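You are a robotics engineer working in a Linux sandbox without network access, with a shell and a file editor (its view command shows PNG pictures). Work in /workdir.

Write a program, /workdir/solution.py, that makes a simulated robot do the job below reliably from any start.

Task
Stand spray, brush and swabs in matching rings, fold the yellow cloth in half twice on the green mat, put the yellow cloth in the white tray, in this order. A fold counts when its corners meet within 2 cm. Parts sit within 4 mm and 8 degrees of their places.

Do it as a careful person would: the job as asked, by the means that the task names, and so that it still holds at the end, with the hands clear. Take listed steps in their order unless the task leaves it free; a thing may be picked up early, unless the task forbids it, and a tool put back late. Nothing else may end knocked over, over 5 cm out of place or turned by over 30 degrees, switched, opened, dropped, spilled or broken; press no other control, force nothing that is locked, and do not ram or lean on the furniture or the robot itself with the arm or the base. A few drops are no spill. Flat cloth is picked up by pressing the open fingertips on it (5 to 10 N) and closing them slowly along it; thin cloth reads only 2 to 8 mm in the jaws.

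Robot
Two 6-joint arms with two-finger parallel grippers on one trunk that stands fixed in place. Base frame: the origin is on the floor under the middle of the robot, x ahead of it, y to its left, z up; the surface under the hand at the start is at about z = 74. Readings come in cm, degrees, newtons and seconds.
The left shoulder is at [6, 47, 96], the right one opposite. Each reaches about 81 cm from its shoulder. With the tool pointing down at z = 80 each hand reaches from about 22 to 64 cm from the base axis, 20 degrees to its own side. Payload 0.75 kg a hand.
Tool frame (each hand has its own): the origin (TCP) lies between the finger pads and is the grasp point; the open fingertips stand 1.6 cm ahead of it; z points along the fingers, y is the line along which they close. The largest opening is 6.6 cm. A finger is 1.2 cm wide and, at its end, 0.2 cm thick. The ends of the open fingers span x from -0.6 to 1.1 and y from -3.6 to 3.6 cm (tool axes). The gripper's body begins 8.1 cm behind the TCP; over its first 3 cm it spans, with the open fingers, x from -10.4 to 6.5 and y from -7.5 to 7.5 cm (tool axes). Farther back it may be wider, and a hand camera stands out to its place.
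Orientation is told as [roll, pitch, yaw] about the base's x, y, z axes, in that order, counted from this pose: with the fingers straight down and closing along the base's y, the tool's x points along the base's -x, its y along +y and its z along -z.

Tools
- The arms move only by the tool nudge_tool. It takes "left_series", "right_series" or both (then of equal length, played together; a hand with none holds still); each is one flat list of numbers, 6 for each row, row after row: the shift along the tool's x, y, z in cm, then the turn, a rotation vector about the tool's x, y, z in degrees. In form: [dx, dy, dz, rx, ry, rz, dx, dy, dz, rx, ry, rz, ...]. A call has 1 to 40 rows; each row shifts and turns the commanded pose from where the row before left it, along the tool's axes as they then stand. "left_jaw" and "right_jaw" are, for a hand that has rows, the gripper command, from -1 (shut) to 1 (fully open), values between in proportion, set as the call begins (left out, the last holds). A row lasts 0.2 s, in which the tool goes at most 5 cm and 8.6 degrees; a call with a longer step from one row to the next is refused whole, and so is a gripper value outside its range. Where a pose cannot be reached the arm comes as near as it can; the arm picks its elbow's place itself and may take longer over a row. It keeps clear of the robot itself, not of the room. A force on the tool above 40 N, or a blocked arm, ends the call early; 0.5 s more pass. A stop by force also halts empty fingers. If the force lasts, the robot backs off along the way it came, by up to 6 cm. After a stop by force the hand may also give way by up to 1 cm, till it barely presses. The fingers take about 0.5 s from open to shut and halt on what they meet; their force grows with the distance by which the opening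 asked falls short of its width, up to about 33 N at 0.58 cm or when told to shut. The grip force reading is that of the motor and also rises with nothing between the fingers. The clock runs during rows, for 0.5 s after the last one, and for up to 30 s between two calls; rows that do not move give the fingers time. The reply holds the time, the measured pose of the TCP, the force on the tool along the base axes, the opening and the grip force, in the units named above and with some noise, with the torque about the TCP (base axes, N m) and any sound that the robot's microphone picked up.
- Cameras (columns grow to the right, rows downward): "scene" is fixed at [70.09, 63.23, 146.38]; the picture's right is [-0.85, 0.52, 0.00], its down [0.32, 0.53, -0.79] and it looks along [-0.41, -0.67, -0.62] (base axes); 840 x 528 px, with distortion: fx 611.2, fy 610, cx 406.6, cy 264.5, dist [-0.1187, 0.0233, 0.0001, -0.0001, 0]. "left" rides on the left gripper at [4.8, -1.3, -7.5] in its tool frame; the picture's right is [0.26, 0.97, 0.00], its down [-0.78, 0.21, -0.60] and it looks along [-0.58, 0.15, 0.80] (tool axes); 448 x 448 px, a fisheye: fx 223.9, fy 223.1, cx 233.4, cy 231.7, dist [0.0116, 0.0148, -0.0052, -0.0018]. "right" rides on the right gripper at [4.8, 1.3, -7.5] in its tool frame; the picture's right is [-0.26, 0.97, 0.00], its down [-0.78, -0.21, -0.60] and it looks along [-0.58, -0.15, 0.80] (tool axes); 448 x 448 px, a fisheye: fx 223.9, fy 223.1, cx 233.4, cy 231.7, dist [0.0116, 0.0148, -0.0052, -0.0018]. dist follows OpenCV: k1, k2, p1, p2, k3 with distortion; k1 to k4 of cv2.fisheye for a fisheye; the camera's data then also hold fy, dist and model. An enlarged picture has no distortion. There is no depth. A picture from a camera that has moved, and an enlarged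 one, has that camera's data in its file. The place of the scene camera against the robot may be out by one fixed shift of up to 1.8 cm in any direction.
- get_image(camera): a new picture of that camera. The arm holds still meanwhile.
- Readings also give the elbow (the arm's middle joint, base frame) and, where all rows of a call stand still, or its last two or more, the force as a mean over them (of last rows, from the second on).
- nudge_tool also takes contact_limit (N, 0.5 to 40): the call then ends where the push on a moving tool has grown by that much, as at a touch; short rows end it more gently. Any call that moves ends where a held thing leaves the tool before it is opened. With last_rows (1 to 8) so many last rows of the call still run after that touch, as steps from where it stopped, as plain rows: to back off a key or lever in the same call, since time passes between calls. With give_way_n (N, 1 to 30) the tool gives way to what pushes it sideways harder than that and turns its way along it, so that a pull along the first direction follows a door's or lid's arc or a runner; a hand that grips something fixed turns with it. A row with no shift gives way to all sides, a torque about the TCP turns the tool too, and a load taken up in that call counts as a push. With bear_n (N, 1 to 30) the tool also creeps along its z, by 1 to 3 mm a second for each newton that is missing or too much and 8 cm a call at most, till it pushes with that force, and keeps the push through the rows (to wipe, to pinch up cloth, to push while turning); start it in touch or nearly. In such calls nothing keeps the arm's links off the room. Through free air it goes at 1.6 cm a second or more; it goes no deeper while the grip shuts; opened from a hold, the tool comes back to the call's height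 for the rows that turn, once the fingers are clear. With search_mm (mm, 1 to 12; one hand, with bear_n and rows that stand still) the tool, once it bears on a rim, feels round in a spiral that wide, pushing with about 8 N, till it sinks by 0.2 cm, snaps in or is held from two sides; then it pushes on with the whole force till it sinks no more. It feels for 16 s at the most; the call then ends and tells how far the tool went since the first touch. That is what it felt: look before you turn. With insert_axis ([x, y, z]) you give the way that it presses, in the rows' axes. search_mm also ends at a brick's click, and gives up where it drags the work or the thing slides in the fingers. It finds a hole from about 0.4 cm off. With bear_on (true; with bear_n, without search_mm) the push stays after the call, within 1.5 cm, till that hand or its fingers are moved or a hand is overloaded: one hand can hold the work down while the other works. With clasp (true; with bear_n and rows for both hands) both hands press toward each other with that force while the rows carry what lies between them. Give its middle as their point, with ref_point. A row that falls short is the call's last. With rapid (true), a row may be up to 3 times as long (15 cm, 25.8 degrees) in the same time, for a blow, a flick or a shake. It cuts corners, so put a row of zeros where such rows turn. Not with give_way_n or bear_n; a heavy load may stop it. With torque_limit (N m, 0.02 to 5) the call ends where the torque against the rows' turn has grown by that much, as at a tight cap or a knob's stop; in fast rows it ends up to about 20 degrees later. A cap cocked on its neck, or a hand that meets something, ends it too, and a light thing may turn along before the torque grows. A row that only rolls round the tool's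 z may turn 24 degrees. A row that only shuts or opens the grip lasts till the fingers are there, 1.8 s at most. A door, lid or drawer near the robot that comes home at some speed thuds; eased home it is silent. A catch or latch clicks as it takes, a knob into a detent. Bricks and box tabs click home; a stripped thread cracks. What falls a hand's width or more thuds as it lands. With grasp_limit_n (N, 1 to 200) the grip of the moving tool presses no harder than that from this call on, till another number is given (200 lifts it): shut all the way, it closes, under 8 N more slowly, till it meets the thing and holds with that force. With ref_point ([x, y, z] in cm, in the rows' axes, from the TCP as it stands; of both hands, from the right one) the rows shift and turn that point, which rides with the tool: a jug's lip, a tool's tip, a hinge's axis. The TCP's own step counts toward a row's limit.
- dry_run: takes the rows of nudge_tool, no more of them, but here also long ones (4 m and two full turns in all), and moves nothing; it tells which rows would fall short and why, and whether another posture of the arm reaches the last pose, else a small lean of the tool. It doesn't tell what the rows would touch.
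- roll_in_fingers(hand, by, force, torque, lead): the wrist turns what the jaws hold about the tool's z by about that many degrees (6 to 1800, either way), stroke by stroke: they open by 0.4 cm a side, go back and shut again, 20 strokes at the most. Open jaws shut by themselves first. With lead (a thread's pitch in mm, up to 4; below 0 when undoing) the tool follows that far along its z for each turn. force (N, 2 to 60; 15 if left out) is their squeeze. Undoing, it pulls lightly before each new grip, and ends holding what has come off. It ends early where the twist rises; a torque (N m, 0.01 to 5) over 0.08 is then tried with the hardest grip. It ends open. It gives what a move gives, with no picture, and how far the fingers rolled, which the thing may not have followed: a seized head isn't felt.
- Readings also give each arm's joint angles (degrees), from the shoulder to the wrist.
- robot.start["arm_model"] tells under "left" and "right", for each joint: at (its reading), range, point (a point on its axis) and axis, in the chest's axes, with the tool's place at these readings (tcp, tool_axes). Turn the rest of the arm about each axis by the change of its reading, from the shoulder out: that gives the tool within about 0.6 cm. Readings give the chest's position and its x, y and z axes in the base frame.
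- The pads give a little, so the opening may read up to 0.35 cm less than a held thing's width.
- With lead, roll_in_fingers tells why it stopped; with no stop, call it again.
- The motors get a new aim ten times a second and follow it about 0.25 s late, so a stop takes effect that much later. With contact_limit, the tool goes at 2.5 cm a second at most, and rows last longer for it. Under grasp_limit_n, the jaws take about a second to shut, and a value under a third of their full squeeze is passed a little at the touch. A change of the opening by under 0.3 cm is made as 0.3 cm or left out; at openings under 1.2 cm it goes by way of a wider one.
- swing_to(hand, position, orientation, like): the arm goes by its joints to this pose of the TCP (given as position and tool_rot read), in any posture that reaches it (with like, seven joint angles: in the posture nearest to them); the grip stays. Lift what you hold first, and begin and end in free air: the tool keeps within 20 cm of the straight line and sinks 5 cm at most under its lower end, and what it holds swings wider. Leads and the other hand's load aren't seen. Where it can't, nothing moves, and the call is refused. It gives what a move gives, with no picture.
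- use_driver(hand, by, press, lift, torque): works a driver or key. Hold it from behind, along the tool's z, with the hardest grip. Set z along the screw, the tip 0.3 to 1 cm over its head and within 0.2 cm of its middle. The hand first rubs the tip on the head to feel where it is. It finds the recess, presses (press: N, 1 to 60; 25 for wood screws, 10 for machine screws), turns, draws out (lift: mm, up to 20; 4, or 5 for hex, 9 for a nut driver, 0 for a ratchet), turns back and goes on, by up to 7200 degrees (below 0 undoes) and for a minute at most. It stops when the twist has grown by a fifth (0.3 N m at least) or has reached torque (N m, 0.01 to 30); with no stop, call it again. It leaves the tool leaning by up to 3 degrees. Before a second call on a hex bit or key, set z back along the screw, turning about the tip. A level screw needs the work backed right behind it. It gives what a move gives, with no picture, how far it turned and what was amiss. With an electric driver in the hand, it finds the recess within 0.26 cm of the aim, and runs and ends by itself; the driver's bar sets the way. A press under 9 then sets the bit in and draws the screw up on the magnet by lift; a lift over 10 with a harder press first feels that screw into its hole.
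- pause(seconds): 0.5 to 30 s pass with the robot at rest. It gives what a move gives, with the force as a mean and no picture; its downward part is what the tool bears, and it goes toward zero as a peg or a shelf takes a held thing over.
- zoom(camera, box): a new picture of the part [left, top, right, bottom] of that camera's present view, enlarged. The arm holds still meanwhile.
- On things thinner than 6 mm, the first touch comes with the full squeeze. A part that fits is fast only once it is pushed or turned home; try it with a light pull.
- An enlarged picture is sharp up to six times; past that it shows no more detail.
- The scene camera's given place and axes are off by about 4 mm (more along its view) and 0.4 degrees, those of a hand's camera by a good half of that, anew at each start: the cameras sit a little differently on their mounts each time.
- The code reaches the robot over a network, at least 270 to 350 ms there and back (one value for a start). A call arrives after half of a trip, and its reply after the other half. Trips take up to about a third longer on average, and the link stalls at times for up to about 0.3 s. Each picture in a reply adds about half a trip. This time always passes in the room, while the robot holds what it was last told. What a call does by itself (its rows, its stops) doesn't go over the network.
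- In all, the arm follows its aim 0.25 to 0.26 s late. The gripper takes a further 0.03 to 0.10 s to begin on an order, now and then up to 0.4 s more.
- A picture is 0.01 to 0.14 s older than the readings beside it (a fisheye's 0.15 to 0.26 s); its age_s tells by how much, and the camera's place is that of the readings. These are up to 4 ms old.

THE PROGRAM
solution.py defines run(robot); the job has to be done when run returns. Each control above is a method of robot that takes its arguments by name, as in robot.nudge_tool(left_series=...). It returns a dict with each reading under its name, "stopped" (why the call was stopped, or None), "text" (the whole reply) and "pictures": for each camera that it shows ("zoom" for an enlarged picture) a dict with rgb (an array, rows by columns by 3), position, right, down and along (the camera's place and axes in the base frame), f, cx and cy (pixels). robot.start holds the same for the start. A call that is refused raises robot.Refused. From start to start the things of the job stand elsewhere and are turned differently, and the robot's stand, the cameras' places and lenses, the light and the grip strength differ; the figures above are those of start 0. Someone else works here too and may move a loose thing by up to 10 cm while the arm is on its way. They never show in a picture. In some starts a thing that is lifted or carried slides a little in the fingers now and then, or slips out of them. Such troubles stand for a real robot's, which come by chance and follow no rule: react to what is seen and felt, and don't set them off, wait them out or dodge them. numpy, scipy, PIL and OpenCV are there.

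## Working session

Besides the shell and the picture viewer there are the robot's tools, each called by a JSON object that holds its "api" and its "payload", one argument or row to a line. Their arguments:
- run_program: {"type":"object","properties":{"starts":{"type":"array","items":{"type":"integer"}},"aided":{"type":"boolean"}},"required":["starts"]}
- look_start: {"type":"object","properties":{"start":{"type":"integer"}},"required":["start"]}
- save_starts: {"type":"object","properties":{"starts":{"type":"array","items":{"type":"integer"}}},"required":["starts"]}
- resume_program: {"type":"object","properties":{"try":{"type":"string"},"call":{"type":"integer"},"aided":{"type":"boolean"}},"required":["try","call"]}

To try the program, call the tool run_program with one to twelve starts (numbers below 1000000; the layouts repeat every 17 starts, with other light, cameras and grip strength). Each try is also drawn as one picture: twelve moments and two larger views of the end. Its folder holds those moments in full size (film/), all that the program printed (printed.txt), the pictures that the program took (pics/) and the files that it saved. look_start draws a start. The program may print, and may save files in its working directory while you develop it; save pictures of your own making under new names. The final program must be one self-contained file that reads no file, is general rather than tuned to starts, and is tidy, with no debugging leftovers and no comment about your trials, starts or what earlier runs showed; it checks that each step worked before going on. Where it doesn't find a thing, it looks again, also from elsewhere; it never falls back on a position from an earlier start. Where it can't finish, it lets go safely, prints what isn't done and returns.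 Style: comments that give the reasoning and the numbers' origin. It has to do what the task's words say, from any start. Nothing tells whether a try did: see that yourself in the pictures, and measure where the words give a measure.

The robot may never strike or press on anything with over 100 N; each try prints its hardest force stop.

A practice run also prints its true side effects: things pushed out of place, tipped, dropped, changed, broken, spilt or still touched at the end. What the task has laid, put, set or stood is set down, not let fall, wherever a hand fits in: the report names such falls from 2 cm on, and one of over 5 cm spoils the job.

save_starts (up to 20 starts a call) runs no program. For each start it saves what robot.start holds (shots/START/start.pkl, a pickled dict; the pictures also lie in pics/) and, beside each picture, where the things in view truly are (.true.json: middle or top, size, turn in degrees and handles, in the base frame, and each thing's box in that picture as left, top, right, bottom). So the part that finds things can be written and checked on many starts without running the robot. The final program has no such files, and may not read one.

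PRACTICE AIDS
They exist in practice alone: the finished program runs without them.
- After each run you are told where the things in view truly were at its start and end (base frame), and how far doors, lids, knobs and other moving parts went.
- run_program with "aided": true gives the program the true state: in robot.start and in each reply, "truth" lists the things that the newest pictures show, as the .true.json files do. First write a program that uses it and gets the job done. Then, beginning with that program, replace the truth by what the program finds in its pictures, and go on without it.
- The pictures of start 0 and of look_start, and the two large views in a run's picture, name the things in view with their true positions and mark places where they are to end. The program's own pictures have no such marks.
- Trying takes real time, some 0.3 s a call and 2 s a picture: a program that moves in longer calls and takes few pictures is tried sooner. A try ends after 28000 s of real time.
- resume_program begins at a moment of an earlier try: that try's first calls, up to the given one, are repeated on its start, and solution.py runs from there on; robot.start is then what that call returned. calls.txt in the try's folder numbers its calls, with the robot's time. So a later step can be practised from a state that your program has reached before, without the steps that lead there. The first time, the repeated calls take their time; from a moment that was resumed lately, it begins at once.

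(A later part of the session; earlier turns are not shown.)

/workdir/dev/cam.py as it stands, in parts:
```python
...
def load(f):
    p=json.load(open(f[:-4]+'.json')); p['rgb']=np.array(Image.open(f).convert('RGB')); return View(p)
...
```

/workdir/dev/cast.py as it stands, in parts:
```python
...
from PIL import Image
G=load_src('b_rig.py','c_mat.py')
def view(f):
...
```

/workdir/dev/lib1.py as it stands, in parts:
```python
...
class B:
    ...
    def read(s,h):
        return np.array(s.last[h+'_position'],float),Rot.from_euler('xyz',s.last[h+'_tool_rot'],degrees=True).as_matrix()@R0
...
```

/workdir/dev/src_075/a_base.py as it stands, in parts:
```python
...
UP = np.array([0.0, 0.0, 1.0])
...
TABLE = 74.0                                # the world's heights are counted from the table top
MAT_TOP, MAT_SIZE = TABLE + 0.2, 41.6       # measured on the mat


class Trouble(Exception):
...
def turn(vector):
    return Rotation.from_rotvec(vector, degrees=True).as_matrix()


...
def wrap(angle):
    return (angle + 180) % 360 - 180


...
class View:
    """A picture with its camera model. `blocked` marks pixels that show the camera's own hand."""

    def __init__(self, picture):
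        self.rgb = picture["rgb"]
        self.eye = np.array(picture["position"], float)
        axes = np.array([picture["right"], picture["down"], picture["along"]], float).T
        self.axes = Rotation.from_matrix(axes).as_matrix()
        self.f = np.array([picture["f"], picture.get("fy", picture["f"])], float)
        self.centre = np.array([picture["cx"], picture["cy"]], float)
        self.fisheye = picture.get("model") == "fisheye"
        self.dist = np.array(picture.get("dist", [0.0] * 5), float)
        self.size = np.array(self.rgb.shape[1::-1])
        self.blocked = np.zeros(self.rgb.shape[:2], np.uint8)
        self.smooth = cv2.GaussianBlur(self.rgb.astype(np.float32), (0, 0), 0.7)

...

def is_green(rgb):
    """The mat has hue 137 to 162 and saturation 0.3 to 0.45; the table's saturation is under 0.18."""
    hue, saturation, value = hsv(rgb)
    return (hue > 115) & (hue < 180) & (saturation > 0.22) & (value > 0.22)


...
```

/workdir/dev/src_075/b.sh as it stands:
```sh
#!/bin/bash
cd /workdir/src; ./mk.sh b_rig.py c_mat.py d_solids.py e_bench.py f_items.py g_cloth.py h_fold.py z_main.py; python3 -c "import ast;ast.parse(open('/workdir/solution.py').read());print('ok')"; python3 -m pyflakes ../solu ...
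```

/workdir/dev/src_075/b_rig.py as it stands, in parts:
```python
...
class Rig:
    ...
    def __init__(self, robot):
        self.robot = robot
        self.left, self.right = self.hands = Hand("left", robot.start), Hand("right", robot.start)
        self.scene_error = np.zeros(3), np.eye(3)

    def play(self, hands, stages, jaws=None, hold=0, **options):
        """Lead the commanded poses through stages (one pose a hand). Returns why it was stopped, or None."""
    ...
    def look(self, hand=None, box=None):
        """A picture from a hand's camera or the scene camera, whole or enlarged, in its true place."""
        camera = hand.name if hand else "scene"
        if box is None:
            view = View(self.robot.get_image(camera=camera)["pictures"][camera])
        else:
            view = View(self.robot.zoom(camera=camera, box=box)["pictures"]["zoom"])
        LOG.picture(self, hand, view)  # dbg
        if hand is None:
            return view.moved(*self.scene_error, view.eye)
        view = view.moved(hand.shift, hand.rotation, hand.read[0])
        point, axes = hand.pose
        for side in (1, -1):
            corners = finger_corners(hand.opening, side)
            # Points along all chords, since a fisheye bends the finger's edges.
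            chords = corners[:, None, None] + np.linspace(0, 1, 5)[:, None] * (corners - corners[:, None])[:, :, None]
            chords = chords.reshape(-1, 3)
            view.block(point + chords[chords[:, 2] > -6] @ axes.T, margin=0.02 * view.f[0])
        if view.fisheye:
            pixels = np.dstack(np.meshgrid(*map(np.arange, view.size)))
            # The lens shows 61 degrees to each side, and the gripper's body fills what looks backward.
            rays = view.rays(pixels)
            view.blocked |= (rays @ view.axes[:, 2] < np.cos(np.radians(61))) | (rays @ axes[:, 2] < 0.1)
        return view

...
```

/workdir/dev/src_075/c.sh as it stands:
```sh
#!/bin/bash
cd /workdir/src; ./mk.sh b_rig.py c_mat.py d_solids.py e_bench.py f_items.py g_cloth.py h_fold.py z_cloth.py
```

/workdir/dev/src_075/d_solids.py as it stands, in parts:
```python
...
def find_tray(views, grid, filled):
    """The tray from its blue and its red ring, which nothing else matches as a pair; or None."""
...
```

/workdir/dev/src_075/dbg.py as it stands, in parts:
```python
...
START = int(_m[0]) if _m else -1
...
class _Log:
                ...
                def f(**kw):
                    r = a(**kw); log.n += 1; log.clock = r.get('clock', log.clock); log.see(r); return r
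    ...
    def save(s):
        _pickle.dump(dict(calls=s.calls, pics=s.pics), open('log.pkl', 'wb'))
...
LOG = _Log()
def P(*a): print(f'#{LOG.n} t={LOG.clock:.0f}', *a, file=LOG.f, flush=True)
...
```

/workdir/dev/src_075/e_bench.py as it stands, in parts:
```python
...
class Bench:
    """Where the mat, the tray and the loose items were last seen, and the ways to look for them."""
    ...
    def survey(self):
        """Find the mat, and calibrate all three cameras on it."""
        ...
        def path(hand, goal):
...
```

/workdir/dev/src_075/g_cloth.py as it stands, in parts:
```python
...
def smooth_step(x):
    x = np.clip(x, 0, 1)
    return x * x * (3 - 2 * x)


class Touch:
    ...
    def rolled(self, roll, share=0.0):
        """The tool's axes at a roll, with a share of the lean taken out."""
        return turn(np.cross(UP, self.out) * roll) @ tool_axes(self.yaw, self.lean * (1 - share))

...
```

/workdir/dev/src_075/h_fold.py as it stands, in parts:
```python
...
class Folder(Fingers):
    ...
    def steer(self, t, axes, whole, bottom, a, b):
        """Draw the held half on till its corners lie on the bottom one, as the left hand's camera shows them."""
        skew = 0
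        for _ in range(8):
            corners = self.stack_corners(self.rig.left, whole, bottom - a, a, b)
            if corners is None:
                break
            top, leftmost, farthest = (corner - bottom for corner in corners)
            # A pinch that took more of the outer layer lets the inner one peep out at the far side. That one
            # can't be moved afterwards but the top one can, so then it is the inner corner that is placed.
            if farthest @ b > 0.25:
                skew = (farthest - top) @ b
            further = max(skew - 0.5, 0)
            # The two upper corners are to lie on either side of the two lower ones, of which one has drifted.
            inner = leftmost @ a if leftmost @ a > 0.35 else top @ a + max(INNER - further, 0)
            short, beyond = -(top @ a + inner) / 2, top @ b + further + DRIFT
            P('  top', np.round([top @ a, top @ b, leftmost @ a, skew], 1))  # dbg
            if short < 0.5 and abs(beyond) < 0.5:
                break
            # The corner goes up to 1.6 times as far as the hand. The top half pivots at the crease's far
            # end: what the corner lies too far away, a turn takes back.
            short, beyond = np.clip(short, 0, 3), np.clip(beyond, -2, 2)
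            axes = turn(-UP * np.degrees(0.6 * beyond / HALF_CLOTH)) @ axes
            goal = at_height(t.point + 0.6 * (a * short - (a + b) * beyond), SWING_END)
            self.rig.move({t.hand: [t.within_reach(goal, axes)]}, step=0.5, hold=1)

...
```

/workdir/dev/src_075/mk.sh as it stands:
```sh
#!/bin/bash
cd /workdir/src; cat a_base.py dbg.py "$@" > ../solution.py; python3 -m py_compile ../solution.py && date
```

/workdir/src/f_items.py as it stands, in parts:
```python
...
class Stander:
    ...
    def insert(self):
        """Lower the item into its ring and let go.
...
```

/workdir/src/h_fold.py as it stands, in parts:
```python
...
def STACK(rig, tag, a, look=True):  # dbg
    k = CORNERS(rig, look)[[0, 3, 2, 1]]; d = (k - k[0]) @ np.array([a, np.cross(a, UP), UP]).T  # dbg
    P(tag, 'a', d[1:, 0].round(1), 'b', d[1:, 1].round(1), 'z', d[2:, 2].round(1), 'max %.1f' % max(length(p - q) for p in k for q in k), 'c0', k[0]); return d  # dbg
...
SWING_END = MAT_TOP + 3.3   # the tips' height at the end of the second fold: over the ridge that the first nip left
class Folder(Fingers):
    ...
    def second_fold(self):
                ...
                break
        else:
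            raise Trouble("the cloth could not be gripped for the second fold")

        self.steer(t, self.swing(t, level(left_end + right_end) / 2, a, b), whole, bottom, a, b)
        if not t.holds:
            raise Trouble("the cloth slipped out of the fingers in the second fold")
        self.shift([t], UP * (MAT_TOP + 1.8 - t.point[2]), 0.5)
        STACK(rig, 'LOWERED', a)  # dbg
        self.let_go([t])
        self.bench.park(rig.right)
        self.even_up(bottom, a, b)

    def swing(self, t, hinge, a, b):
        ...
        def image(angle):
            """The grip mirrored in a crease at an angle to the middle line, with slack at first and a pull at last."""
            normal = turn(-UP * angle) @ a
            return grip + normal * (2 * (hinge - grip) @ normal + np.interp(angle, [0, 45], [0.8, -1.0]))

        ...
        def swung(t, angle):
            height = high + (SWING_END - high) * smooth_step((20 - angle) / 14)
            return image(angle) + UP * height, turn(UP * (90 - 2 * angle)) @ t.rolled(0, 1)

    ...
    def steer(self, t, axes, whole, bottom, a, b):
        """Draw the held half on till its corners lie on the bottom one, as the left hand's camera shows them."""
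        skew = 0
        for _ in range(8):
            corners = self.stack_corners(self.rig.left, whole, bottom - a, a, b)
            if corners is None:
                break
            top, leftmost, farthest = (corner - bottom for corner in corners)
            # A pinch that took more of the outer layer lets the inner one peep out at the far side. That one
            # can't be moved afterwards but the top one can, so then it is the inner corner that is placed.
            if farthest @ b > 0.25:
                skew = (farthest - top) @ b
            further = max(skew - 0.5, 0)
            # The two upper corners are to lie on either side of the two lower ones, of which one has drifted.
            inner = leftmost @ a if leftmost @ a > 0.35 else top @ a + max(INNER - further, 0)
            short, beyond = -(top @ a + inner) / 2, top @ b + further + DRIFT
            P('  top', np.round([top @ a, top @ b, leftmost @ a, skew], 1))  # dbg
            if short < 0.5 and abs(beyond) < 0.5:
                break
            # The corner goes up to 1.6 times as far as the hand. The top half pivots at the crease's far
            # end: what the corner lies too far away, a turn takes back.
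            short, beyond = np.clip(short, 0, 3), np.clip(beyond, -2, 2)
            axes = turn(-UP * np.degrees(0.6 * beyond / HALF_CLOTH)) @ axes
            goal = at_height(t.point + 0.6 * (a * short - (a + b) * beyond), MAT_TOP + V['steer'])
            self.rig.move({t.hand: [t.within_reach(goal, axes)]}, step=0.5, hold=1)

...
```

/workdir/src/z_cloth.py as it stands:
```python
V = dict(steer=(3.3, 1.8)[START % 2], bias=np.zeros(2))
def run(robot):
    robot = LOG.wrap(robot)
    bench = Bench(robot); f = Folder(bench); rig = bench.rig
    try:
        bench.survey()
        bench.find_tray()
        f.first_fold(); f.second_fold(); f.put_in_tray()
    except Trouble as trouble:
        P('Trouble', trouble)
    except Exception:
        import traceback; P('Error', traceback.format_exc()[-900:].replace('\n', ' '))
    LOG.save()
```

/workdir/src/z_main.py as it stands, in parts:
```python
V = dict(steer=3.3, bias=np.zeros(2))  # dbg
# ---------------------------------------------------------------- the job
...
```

```bash
cd /workdir; cat > dev/s10.py <<'EOF'
import glob,re,sys,numpy as np
R=[]
for r in sys.argv[1:]:
  for d in sorted(glob.glob(f'runs/{r}_start*'),key=lambda d:int(d.split('start')[1])):
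    T=open(d+'/out.txt').read(); arr=lambda s:np.array(s.split(),float)
    m=re.search(r'PINCHED (\S+) (\S+) d (\S+)\n.*SHEAR \(.*\) \[([^\]]*)\] \[([^\]]*)\] \[([^\]]*)\]\n(?:.*text.*\n)*.*TOP a \[([^\]]*)\] b \[([^\]]*)\] z \[([^\]]*)\].*c0 \[([^\]]*)\]',T)
    if not m: continue
    lips=re.findall(r'lips right \[([^\]]*)\] \[([^\]]*)\]',T[:m.start()])
    nip=re.findall(r'NIP right \S+ \S+ (\S+)',T)
    see=re.findall(r'SEE 2 \[([^\]]*)\] \[([^\]]*)\] (\S+)',T)
    if not lips or arr(m[9])[1]==0: continue
    R.append((arr(m[9])[1],d[5:8],d[-3:],np.r_[float(m[1]),float(m[2]),float(m[3]),arr(m[6]),arr(lips[-1][1])[2:],float(nip[-1]),arr(m[10])[:2],float(see[-1][2]),arr(m[7])[2],arr(m[8])[2]]))
np.set_printoptions(precision=2,suppress=True,linewidth=200)
R.sort(key=lambda r:r[0])
names='lean open d missa missb exc exc2 nip c0x c0y yaw topa topb'.split()
for z,r,s,v in R[-14:]: print(z,r,s,v)
X=np.array([r[3] for r in R]); Z=np.array([r[0] for r in R]); print(len(Z),np.percentile(Z,[10,50,75,90]))
print({n:round(np.corrcoef(X[:,k],Z)[0,1],2) for k,n in enumerate(names)}); print(X[Z<0.8].mean(0))
EOF
python3 dev/s10.py 064 070 072 073 074 075 076 077
```

```text
1.2 077 075 [-26.     0.2    1.9   -0.1   -0.2   -0.6   -0.4    0.22  44.3   22.9   -1.5   -3.5    3.4 ]
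1.4 070 037 [-24.     0.26   2.1    0.     0.1   -0.2   -0.6    0.24  44.3   22.9    0.    -3.3    2.8 ]
1.4 074 040 [-20.    0.3   2.4   0.9  -0.1  -5.7  -5.9   0.2  43.5  23.3   5.6  -2.5   1.1]
1.5 072 027 [-16.     0.27   2.1    1.     0.3   -4.4   -4.8    0.25  40.3   23.9    7.7   -1.8    2.4 ]
1.5 073 040 [-22.     0.25   2.2    0.4    0.1   -2.9   -3.6    0.29  43.7   22.9    4.7   -2.2    1.5 ]
1.5 076 054 [-26.     0.21   1.9   -0.    -0.2   -0.8   -0.8    0.27  44.4   22.6   -0.5   -3.7    3.  ]
1.6 077 070 [-24.     0.2    2.4    0.2    0.    -0.4   -0.5    0.22  44.2   22.8    0.    -3.2    2.8 ]
1.7 075 051 [-24.     0.2    2.3    0.1   -0.3   -0.6   -0.5    0.23  44.1   22.2    0.    -3.9    3.2 ]
1.8 077 073 [-28.     0.23   1.9   -0.3   -0.5   -0.5   -0.9    0.84  43.9   23.2    0.    -5.     3.2 ]
1.9 077 061 [-24.     0.22   2.1    0.1   -0.2   -0.8   -0.8    0.22  45.6   22.3   -3.1   -3.6    3.1 ]
2.0 075 054 [-32.     0.18   1.8    0.1   -0.4   -0.4   -1.1    0.21  45.9   22.    -3.6   -4.     3.6 ]
2.4 075 049 [-20.     0.22   2.1    0.4    0.2   -0.9   -1.3    0.22  44.3   18.5    0.7   -3.6    2.7 ]
2.4 077 062 [-30.     0.19   1.7   -0.1   -0.4   -0.7   -0.6    0.26  45.4   22.3   -3.9   -3.8    3.4 ]
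2.7 070 038 [-20.     0.24   2.2    0.1    0.    -0.7   -0.6    0.24  43.7   23.     0.8   -4.2    2.7 ]
61 [0.2 0.7 1.2 1.7]
{'lean': np.float64(-0.29), 'open': np.float64(0.03), 'd': np.float64(0.06), 'missa': np.float64(0.17), 'missb': np.float64(-0.28), 'exc': np.float64(-0.13), 'exc2': np.float64(-0.11), 'nip': np.float64(0.07), 'c0x': np.float64(-0.14), 'c0y': np.float64(0.41), 'yaw': np.float64(-0.12), 'topa': np.float64(0.17), 'topb': np.float64(0.09)}
[-22.19   0.23   2.05   0.04   0.19  -0.78  -0.97   0.27  44.59  19.49   0.56  -3.75   2.58]
```

```bash
cd /workdir/src; cat > /tmp/e.py <<'EOF'
import sys,re
sys.path.insert(0,'../dev'); from ed import sub
sub('h_fold.py', "(a + b) * beyond), MAT_TOP + V['steer'])", "(a + b) * beyond), SWING_END)")
sub('h_fold.py', "        STACK(rig, 'LOWERED', a)  # dbg\n", "")
sub('z_cloth.py', "V = dict(steer=(3.3, 1.8)[START % 2], ", "V = dict(tilt=0, ")
sub('z_main.py', "V = dict(steer=3.3, ", "V = dict(tilt=0, ")
sub('h_fold.py', "turn(UP * (90 - 2 * angle)) @ t.rolled(0, 1)", "turn(a * V['tilt'] * smooth_step((40 - angle) / 25)) @ turn(UP * (90 - 2 * angle)) @ t.rolled(0, 1)")
# white balance
sub('a_base.py', """    def __init__(self, picture):
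        self.rgb = picture["rgb"]
""", """    def __init__(self, picture, gains=1.0):
        self.rgb = np.clip(picture["rgb"] * gains, 0, 255).round().astype(np.uint8)
""")
sub('a_base.py', '''def is_green(rgb):''', '''def white_balance(rgb):
    """Gains that halve a camera's colour cast, going by the mat; None if that hardly shows in the picture.

    Taking out the whole cast would tint the cloth where it is overexposed.
    """
    colours = rgb[rgb[..., 1] > 80].astype(float)
    ratios = colours / colours[:, 1:2]
    # Under a cast, red against green is 0.55 to 0.77 on the mat and 0.88 or more on the table.
    ratios = ratios[(ratios[:, 0] < 0.82) & (ratios[:, 2] < 0.95)]
    return np.sqrt(MAT_COLOUR / np.median(ratios, 0)) if len(ratios) > 3000 else None


def is_green(rgb):''')
sub('a_base.py', "MAT_TOP, MAT_SIZE = TABLE + 0.2, 41.6       # measured on the mat\n", "MAT_TOP, MAT_SIZE = TABLE + 0.2, 41.6       # measured on the mat\nMAT_COLOUR = np.array([0.65, 1.0, 0.8])     # its red, green and blue in neutral light\n")
sub('b_rig.py', """        if box is None:
            view = View(self.robot.get_image(camera=camera)["pictures"][camera])
        else:
            view = View(self.robot.zoom(camera=camera, box=box)["pictures"]["zoom"])
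""", """        if box is None:
            picture = self.robot.get_image(camera=camera)["pictures"][camera]
        else:
            picture = self.robot.zoom(camera=camera, box=box)["pictures"]["zoom"]
        if self.gains.get(camera) is None:
            self.gains[camera] = white_balance(picture["rgb"])
        view = View(picture, self.gains[camera])
""")
sub('a_base.py', """    def __init__(self, picture, gains=1.0):
        self.rgb = np.clip(picture["rgb"] * gains, 0, 255).round().astype(np.uint8)
""", """    def __init__(self, picture, gains=None):
        self.rgb = picture["rgb"] if gains is None else np.clip(picture["rgb"] * gains + 0.5, 0, 255).astype(np.uint8)
""")
sub('b_rig.py', "        self.scene_error = np.zeros(3), np.eye(3)\n", "        self.scene_error = np.zeros(3), np.eye(3)\n        self.gains = {}   # each camera's white balance\n")
EOF
python3 /tmp/e.py; cat > /tmp/f.py <<'EOF'
import sys; sys.path.insert(0,'/workdir/dev')
from cast import *
C=pickle.load(open('/tmp/cast.pkl','rb')); out=[]
for s in C:
    d=sorted(glob.glob(f'runs/0[3-7]*_start{s}'))
    d=[x for x in d if os.path.exists(x+'/pics/004_right.png') and os.path.exists(x+'/pics/001_scene.png') and os.path.exists(x+'/pics/003_left.png')][0]
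    for k,n in enumerate(('001_scene','003_left','004_right')):
        g=G['white_balance'](np.array(Image.open(f'{d}/pics/{n}.png').convert('RGB')))
        if g is None: print('none',s,n); continue
        t,m,c=np.array(C[s][k])*g; out.append([t[0]/t[1],t[2]/t[1],*G['hsv'](np.clip(np.array([m,c]),0,255))[0]])
print(np.nanpercentile(out,[0,2,50,98,100],axis=0).round(2))
EOF
cd ..; python3 /tmp/f.py; grep -n -E "lips|PINCHED" runs/077_start100062/out.txt | cut -c1-40;  grep -n -E "lips|PINCHED" runs/077_start100061/out.txt | cut -c1-40
```

```text
[[  0.94   0.93 129.7   43.85]
 [  0.95   0.95 137.15  45.14]
 [  0.98   0.99 144.96  49.12]
 [  1.02   1.02 151.89  62.02]
 [  1.06   1.03 153.95  64.76]]
24:#36 t=68   lips left [ 0.2 -5.1] [-0.
26:#40 t=72   lips right [ 0.4 -2.6] [ 0
40:#56 t=97   lips left [-0.5  0.1] [ 0.
42:#60 t=101   lips right [-0.1 -0.4] [ 
47:#74 t=124 PINCHED -30 0.19 d 1.7
69:#119 t=197 PINCHED 0 0.38 d 1.5
24:#37 t=68   lips left [ 0.2 -5.4] [-0.
26:#41 t=73   lips right [ 0.5 -2.4] [ 0
40:#57 t=98   lips left [-0.4  0. ] [ 0.
42:#61 t=102   lips right [ 0.1 -0.2] [ 
47:#75 t=125 PINCHED -24 0.22 d 2.1
73:#125 t=202 PINCHED 0 0.22 d 1.4
```

```bash
cd /workdir/src; cat > x_tilt.py <<'EOF'
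V = dict(bias=np.zeros(2), tilt=0)
def run(robot):
    import json
    V.update(json.load(open('/workdir/dev/var.json')))
    robot = LOG.wrap(robot)
    bench = Bench(robot); f = Folder(bench); rig = bench.rig
    P('VAR', V)
    try:
        bench.survey()
        bench.find_tray()
        def once():
            del f.square_up; return f.see(2)[0]
        f.square_up = once
        f.second_fold()
    except Trouble as trouble:
        P('Trouble', trouble)
    except Exception:
        import traceback; P('Error', traceback.format_exc()[-900:].replace('\n', ' '))
    LOG.save()
EOF
./mk.sh b_rig.py c_mat.py d_solids.py e_bench.py f_items.py g_cloth.py h_fold.py x_tilt.py; echo '{"tilt":0}' > ../dev/var.json; python3 -c "
import numpy as np
from scipy.spatial.transform import Rotation as R
print(R.from_rotvec([0,15,0],degrees=True).apply([0,0,-1]))"
```

```text
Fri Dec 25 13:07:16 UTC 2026
[-0.25881905  0.         -0.96592583]
```

{"api": "resume_program", "payload": {
  "try": "077_start100062",
  "call": 60,
  "aided": true
}}

```text
start 100062: the program ran to its end; ended at 182 s after 51 calls; force stops 0; side effects: none; picture: runs/078_start100062/film.png
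truly, at the start (base frame, cm): screen spray middle [61.4, -45.0, 79.6], turned 40.0 degrees; dust brush middle [69.0, -16.5, 78.2], turned 88.0 degrees; swab tube middle [67.9, -31.0, 78.0], turned -88.0 degrees; yellow cloth middle [46.0, 7.0, 74.3], its own corners [[27.6, 22.0, 74.3], [31.1, -10.2, 74.3], [63.3, -7.4, 74.3], [59.8, 24.8, 74.3]], 100% lying open; green mat top [47.3, 8.0, 74.2], turned 90.0 degrees; white tray top [39.1, -25.0, 74.4], turned 90.0 degrees; minus contact middle [35.6, -83.1, 75.5], turned -90.0 degrees; bridge contact middle [42.2, -83.1, 75.5], turned -90.0 degrees; contact rest middle [44.8, -85.5, 74.5], turned -90.0 degrees; lower battery shell middle [44.8, -64.0, 74.6], turned -90.0 degrees; upper battery shell middle [56.3, -64.0, 74.7], turned -90.0 degrees; white tray middle [41.8, -25.0, 75.7], turned -90.0 degrees; battery cell middle [34.8, -43.0, 75.5], turned -90.0 degrees; battery cell middle [38.8, -43.0, 75.5], turned 90.0 degrees; battery cell middle [42.8, -43.0, 75.5], turned 90.0 degrees
truly, at the end (base frame, cm): screen spray middle [61.4, -45.0, 79.6], turned 40.0 degrees; dust brush middle [69.0, -16.5, 78.2], turned 88.0 degrees; swab tube middle [67.9, -31.0, 78.0], turned -88.0 degrees; yellow cloth middle [37.1, 15.0, 74.7], its own corners [[45.5, 22.1, 74.3], [45.2, 22.2, 74.7], [45.0, 23.2, 74.6], [44.5, 22.2, 74.5]], 27% lying open; green mat top [47.3, 8.0, 74.2], turned 90.0 degrees; white tray top [39.1, -25.0, 74.4], turned 90.0 degrees; white tray middle [41.8, -25.0, 75.7], turned -90.0 degrees; battery cell middle [34.8, -43.0, 75.5], turned -90.0 degrees; battery cell middle [38.8, -43.0, 75.5], turned 90.0 degrees; battery cell middle [42.8, -43.0, 75.5], turned 90.0 degrees; cell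 rest middle [44.8, -43.0, 74.5], turned -90.0 degrees; battery cell middle [46.8, -43.0, 75.5], turned -90.0 degrees; port board middle [48.8, 58.8, 75.6], turned -90.0 degrees; loudspeaker middle [54.7, 58.8, 75.7], turned -90.0 degrees; battery cell middle [50.8, -43.0, 75.5], turned -90.0 degrees; battery cell middle [54.8, -43.0, 75.5], turned 90.0 degrees
```

```bash
cd /workdir; grep -E "PINCHED|SHEAR|TOP|Trouble|Error" runs/078_start100062/out.txt | cut -c1-110; echo '{"tilt":18}' > dev/var.json
```

```text
#26 t=140 PINCHED -30 0.19 d 1.6
#27 t=140 SHEAR (1.8, 2, 32, 4) [-0.  -0.3] [-0.  -0.1] [-0.1 -0.4]
#31 t=153 TOP a [-0.3 -2.9 -3.6] b [-0.4  3.2  3.2] z [2.3 1.7] max 5.1 c0 [45.5 22.1 74.3]
#34 t=156 TOP a [-0.3 -0.7 -1.4] b [-0.4  1.7  1.9] z [1.8 1.5] max 2.8 c0 [45.5 22.1 74.3]
#37 t=159 TOP a [ 0.1  0.1 -0.7] b [-1.1  0.5  0.7] z [1.9 1.5] max 2.5 c0 [45.5 22.1 74.3]
#40 t=162 TOP a [ 0.1  0.8 -0. ] b [-1.  -0.6 -0.3] z [1.6 1.3] max 1.9 c0 [45.5 22.1 74.3]
#51 t=180 TOP a [0.  1.1 0.1] b [-1.  -0.6 -0.3] z [0.3 0.4] max 1.2 c0 [45.5 22.1 74.3]
```

{"api": "resume_program", "payload": {
  "try": "077_start100062",
  "call": 60,
  "aided": true
}}

```text
start 100062: the program ran to its end; ended at 181 s after 51 calls; force stops 0; side effects: none; picture: runs/079_start100062/film.png
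truly, at the start (base frame, cm): screen spray middle [61.4, -45.0, 79.6], turned 40.0 degrees; dust brush middle [69.0, -16.5, 78.2], turned 88.0 degrees; swab tube middle [67.9, -31.0, 78.0], turned -88.0 degrees; yellow cloth middle [46.0, 7.0, 74.3], its own corners [[27.6, 22.0, 74.3], [31.1, -10.2, 74.3], [63.3, -7.4, 74.3], [59.8, 24.8, 74.3]], 100% lying open; green mat top [47.3, 8.0, 74.2], turned 90.0 degrees; white tray top [39.1, -25.0, 74.4], turned 90.0 degrees; minus contact middle [35.6, -83.1, 75.5], turned -90.0 degrees; bridge contact middle [42.2, -83.1, 75.5], turned -90.0 degrees; contact rest middle [44.8, -85.5, 74.5], turned -90.0 degrees; lower battery shell middle [44.8, -64.0, 74.6], turned -90.0 degrees; upper battery shell middle [56.3, -64.0, 74.7], turned -90.0 degrees; white tray middle [41.8, -25.0, 75.7], turned -90.0 degrees; battery cell middle [34.8, -43.0, 75.5], turned -90.0 degrees; battery cell middle [38.8, -43.0, 75.5], turned 90.0 degrees; battery cell middle [42.8, -43.0, 75.5], turned 90.0 degrees
truly, at the end (base frame, cm): screen spray middle [61.4, -45.0, 79.6], turned 40.0 degrees; dust brush middle [69.0, -16.5, 78.2], turned 88.0 degrees; swab tube middle [67.9, -31.0, 78.0], turned -88.0 degrees; yellow cloth middle [37.2, 14.8, 74.7], its own corners [[45.5, 22.2, 74.3], [45.1, 22.0, 74.8], [45.2, 22.7, 74.6], [45.1, 21.9, 74.5]], 27% lying open; green mat top [47.3, 8.0, 74.2], turned 90.0 degrees; white tray top [39.1, -25.0, 74.4], turned 90.0 degrees; white tray middle [41.8, -25.0, 75.7], turned -90.0 degrees; battery cell middle [34.8, -43.0, 75.5], turned -90.0 degrees; battery cell middle [38.8, -43.0, 75.5], turned 90.0 degrees; battery cell middle [42.8, -43.0, 75.5], turned 90.0 degrees; cell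 rest middle [44.8, -43.0, 74.5], turned -90.0 degrees; battery cell middle [46.8, -43.0, 75.5], turned -90.0 degrees; port board middle [48.8, 58.8, 75.6], turned -90.0 degrees; loudspeaker middle [54.7, 58.8, 75.7], turned -90.0 degrees; battery cell middle [50.8, -43.0, 75.5], turned -90.0 degrees; battery cell middle [54.8, -43.0, 75.5], turned 90.0 degrees
```

```bash
cd /workdir; grep -E "VAR|PINCHED|SHEAR|TOP|Trouble|Error" runs/079_start100062/out.txt | cut -c1-110
```

```text
#0 t=0 VAR {'bias': array([0., 0.]), 'tilt': 18}
#26 t=140 PINCHED -30 0.21 d 1.8
#27 t=140 SHEAR (1.8, 2, 32, 4) [-0.  -0.2] [0. 0.] [-0.1 -0.4]
#31 t=153 TOP a [-0.5 -2.2 -2.9] b [-0.1  3.2  3.1] z [0.8 0.7] max 4.3 c0 [45.5 22.2 74.3]
#34 t=156 TOP a [-0.4 -0.4 -1.2] b [-0.3  1.6  1.6] z [0.  0.3] max 2.0 c0 [45.5 22.2 74.3]
#37 t=159 TOP a [-0.3  0.2 -0.5] b [-0.4  0.3  0.2] z [0.4 0.5] max 0.9 c0 [45.5 22.2 74.3]
#40 t=162 TOP a [-0.3  0.5 -0.2] b [-0.4 -0.3 -0.4] z [0.4 0.5] max 0.8 c0 [45.5 22.2 74.3]
#51 t=179 TOP a [-0.3  0.5 -0.2] b [-0.4 -0.3 -0.4] z [0.3 0.5] max 0.8 c0 [45.5 22.2 74.3]
```

```bash
cd /workdir/src; cat > /tmp/e.py <<'EOF'
import sys,re
sys.path.insert(0,'../dev'); from ed import sub
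sub('z_cloth.py', "V = dict(tilt=0, ", "V = dict(")
sub('z_main.py', "V = dict(tilt=0, ", "V = dict(")
sub('h_fold.py', """            return image(angle) + UP * height, turn(a * V['tilt'] * smooth_step((40 - angle) / 25)) @ turn(UP * (90 - 2 * angle)) @ t.rolled(0, 1)
""", """            # The lean that reach asks for would hold the free corner up in the air; this tilt lets it down.
            tilt = turn(a * 18 * smooth_step((40 - angle) / 25))
            return image(angle) + UP * height, tilt @ turn(UP * (90 - 2 * angle)) @ t.rolled(0, 1)
""")
EOF
python3 /tmp/e.py; ./b.sh 2>&1 | head -2
```

```text
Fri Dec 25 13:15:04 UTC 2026
ok
```

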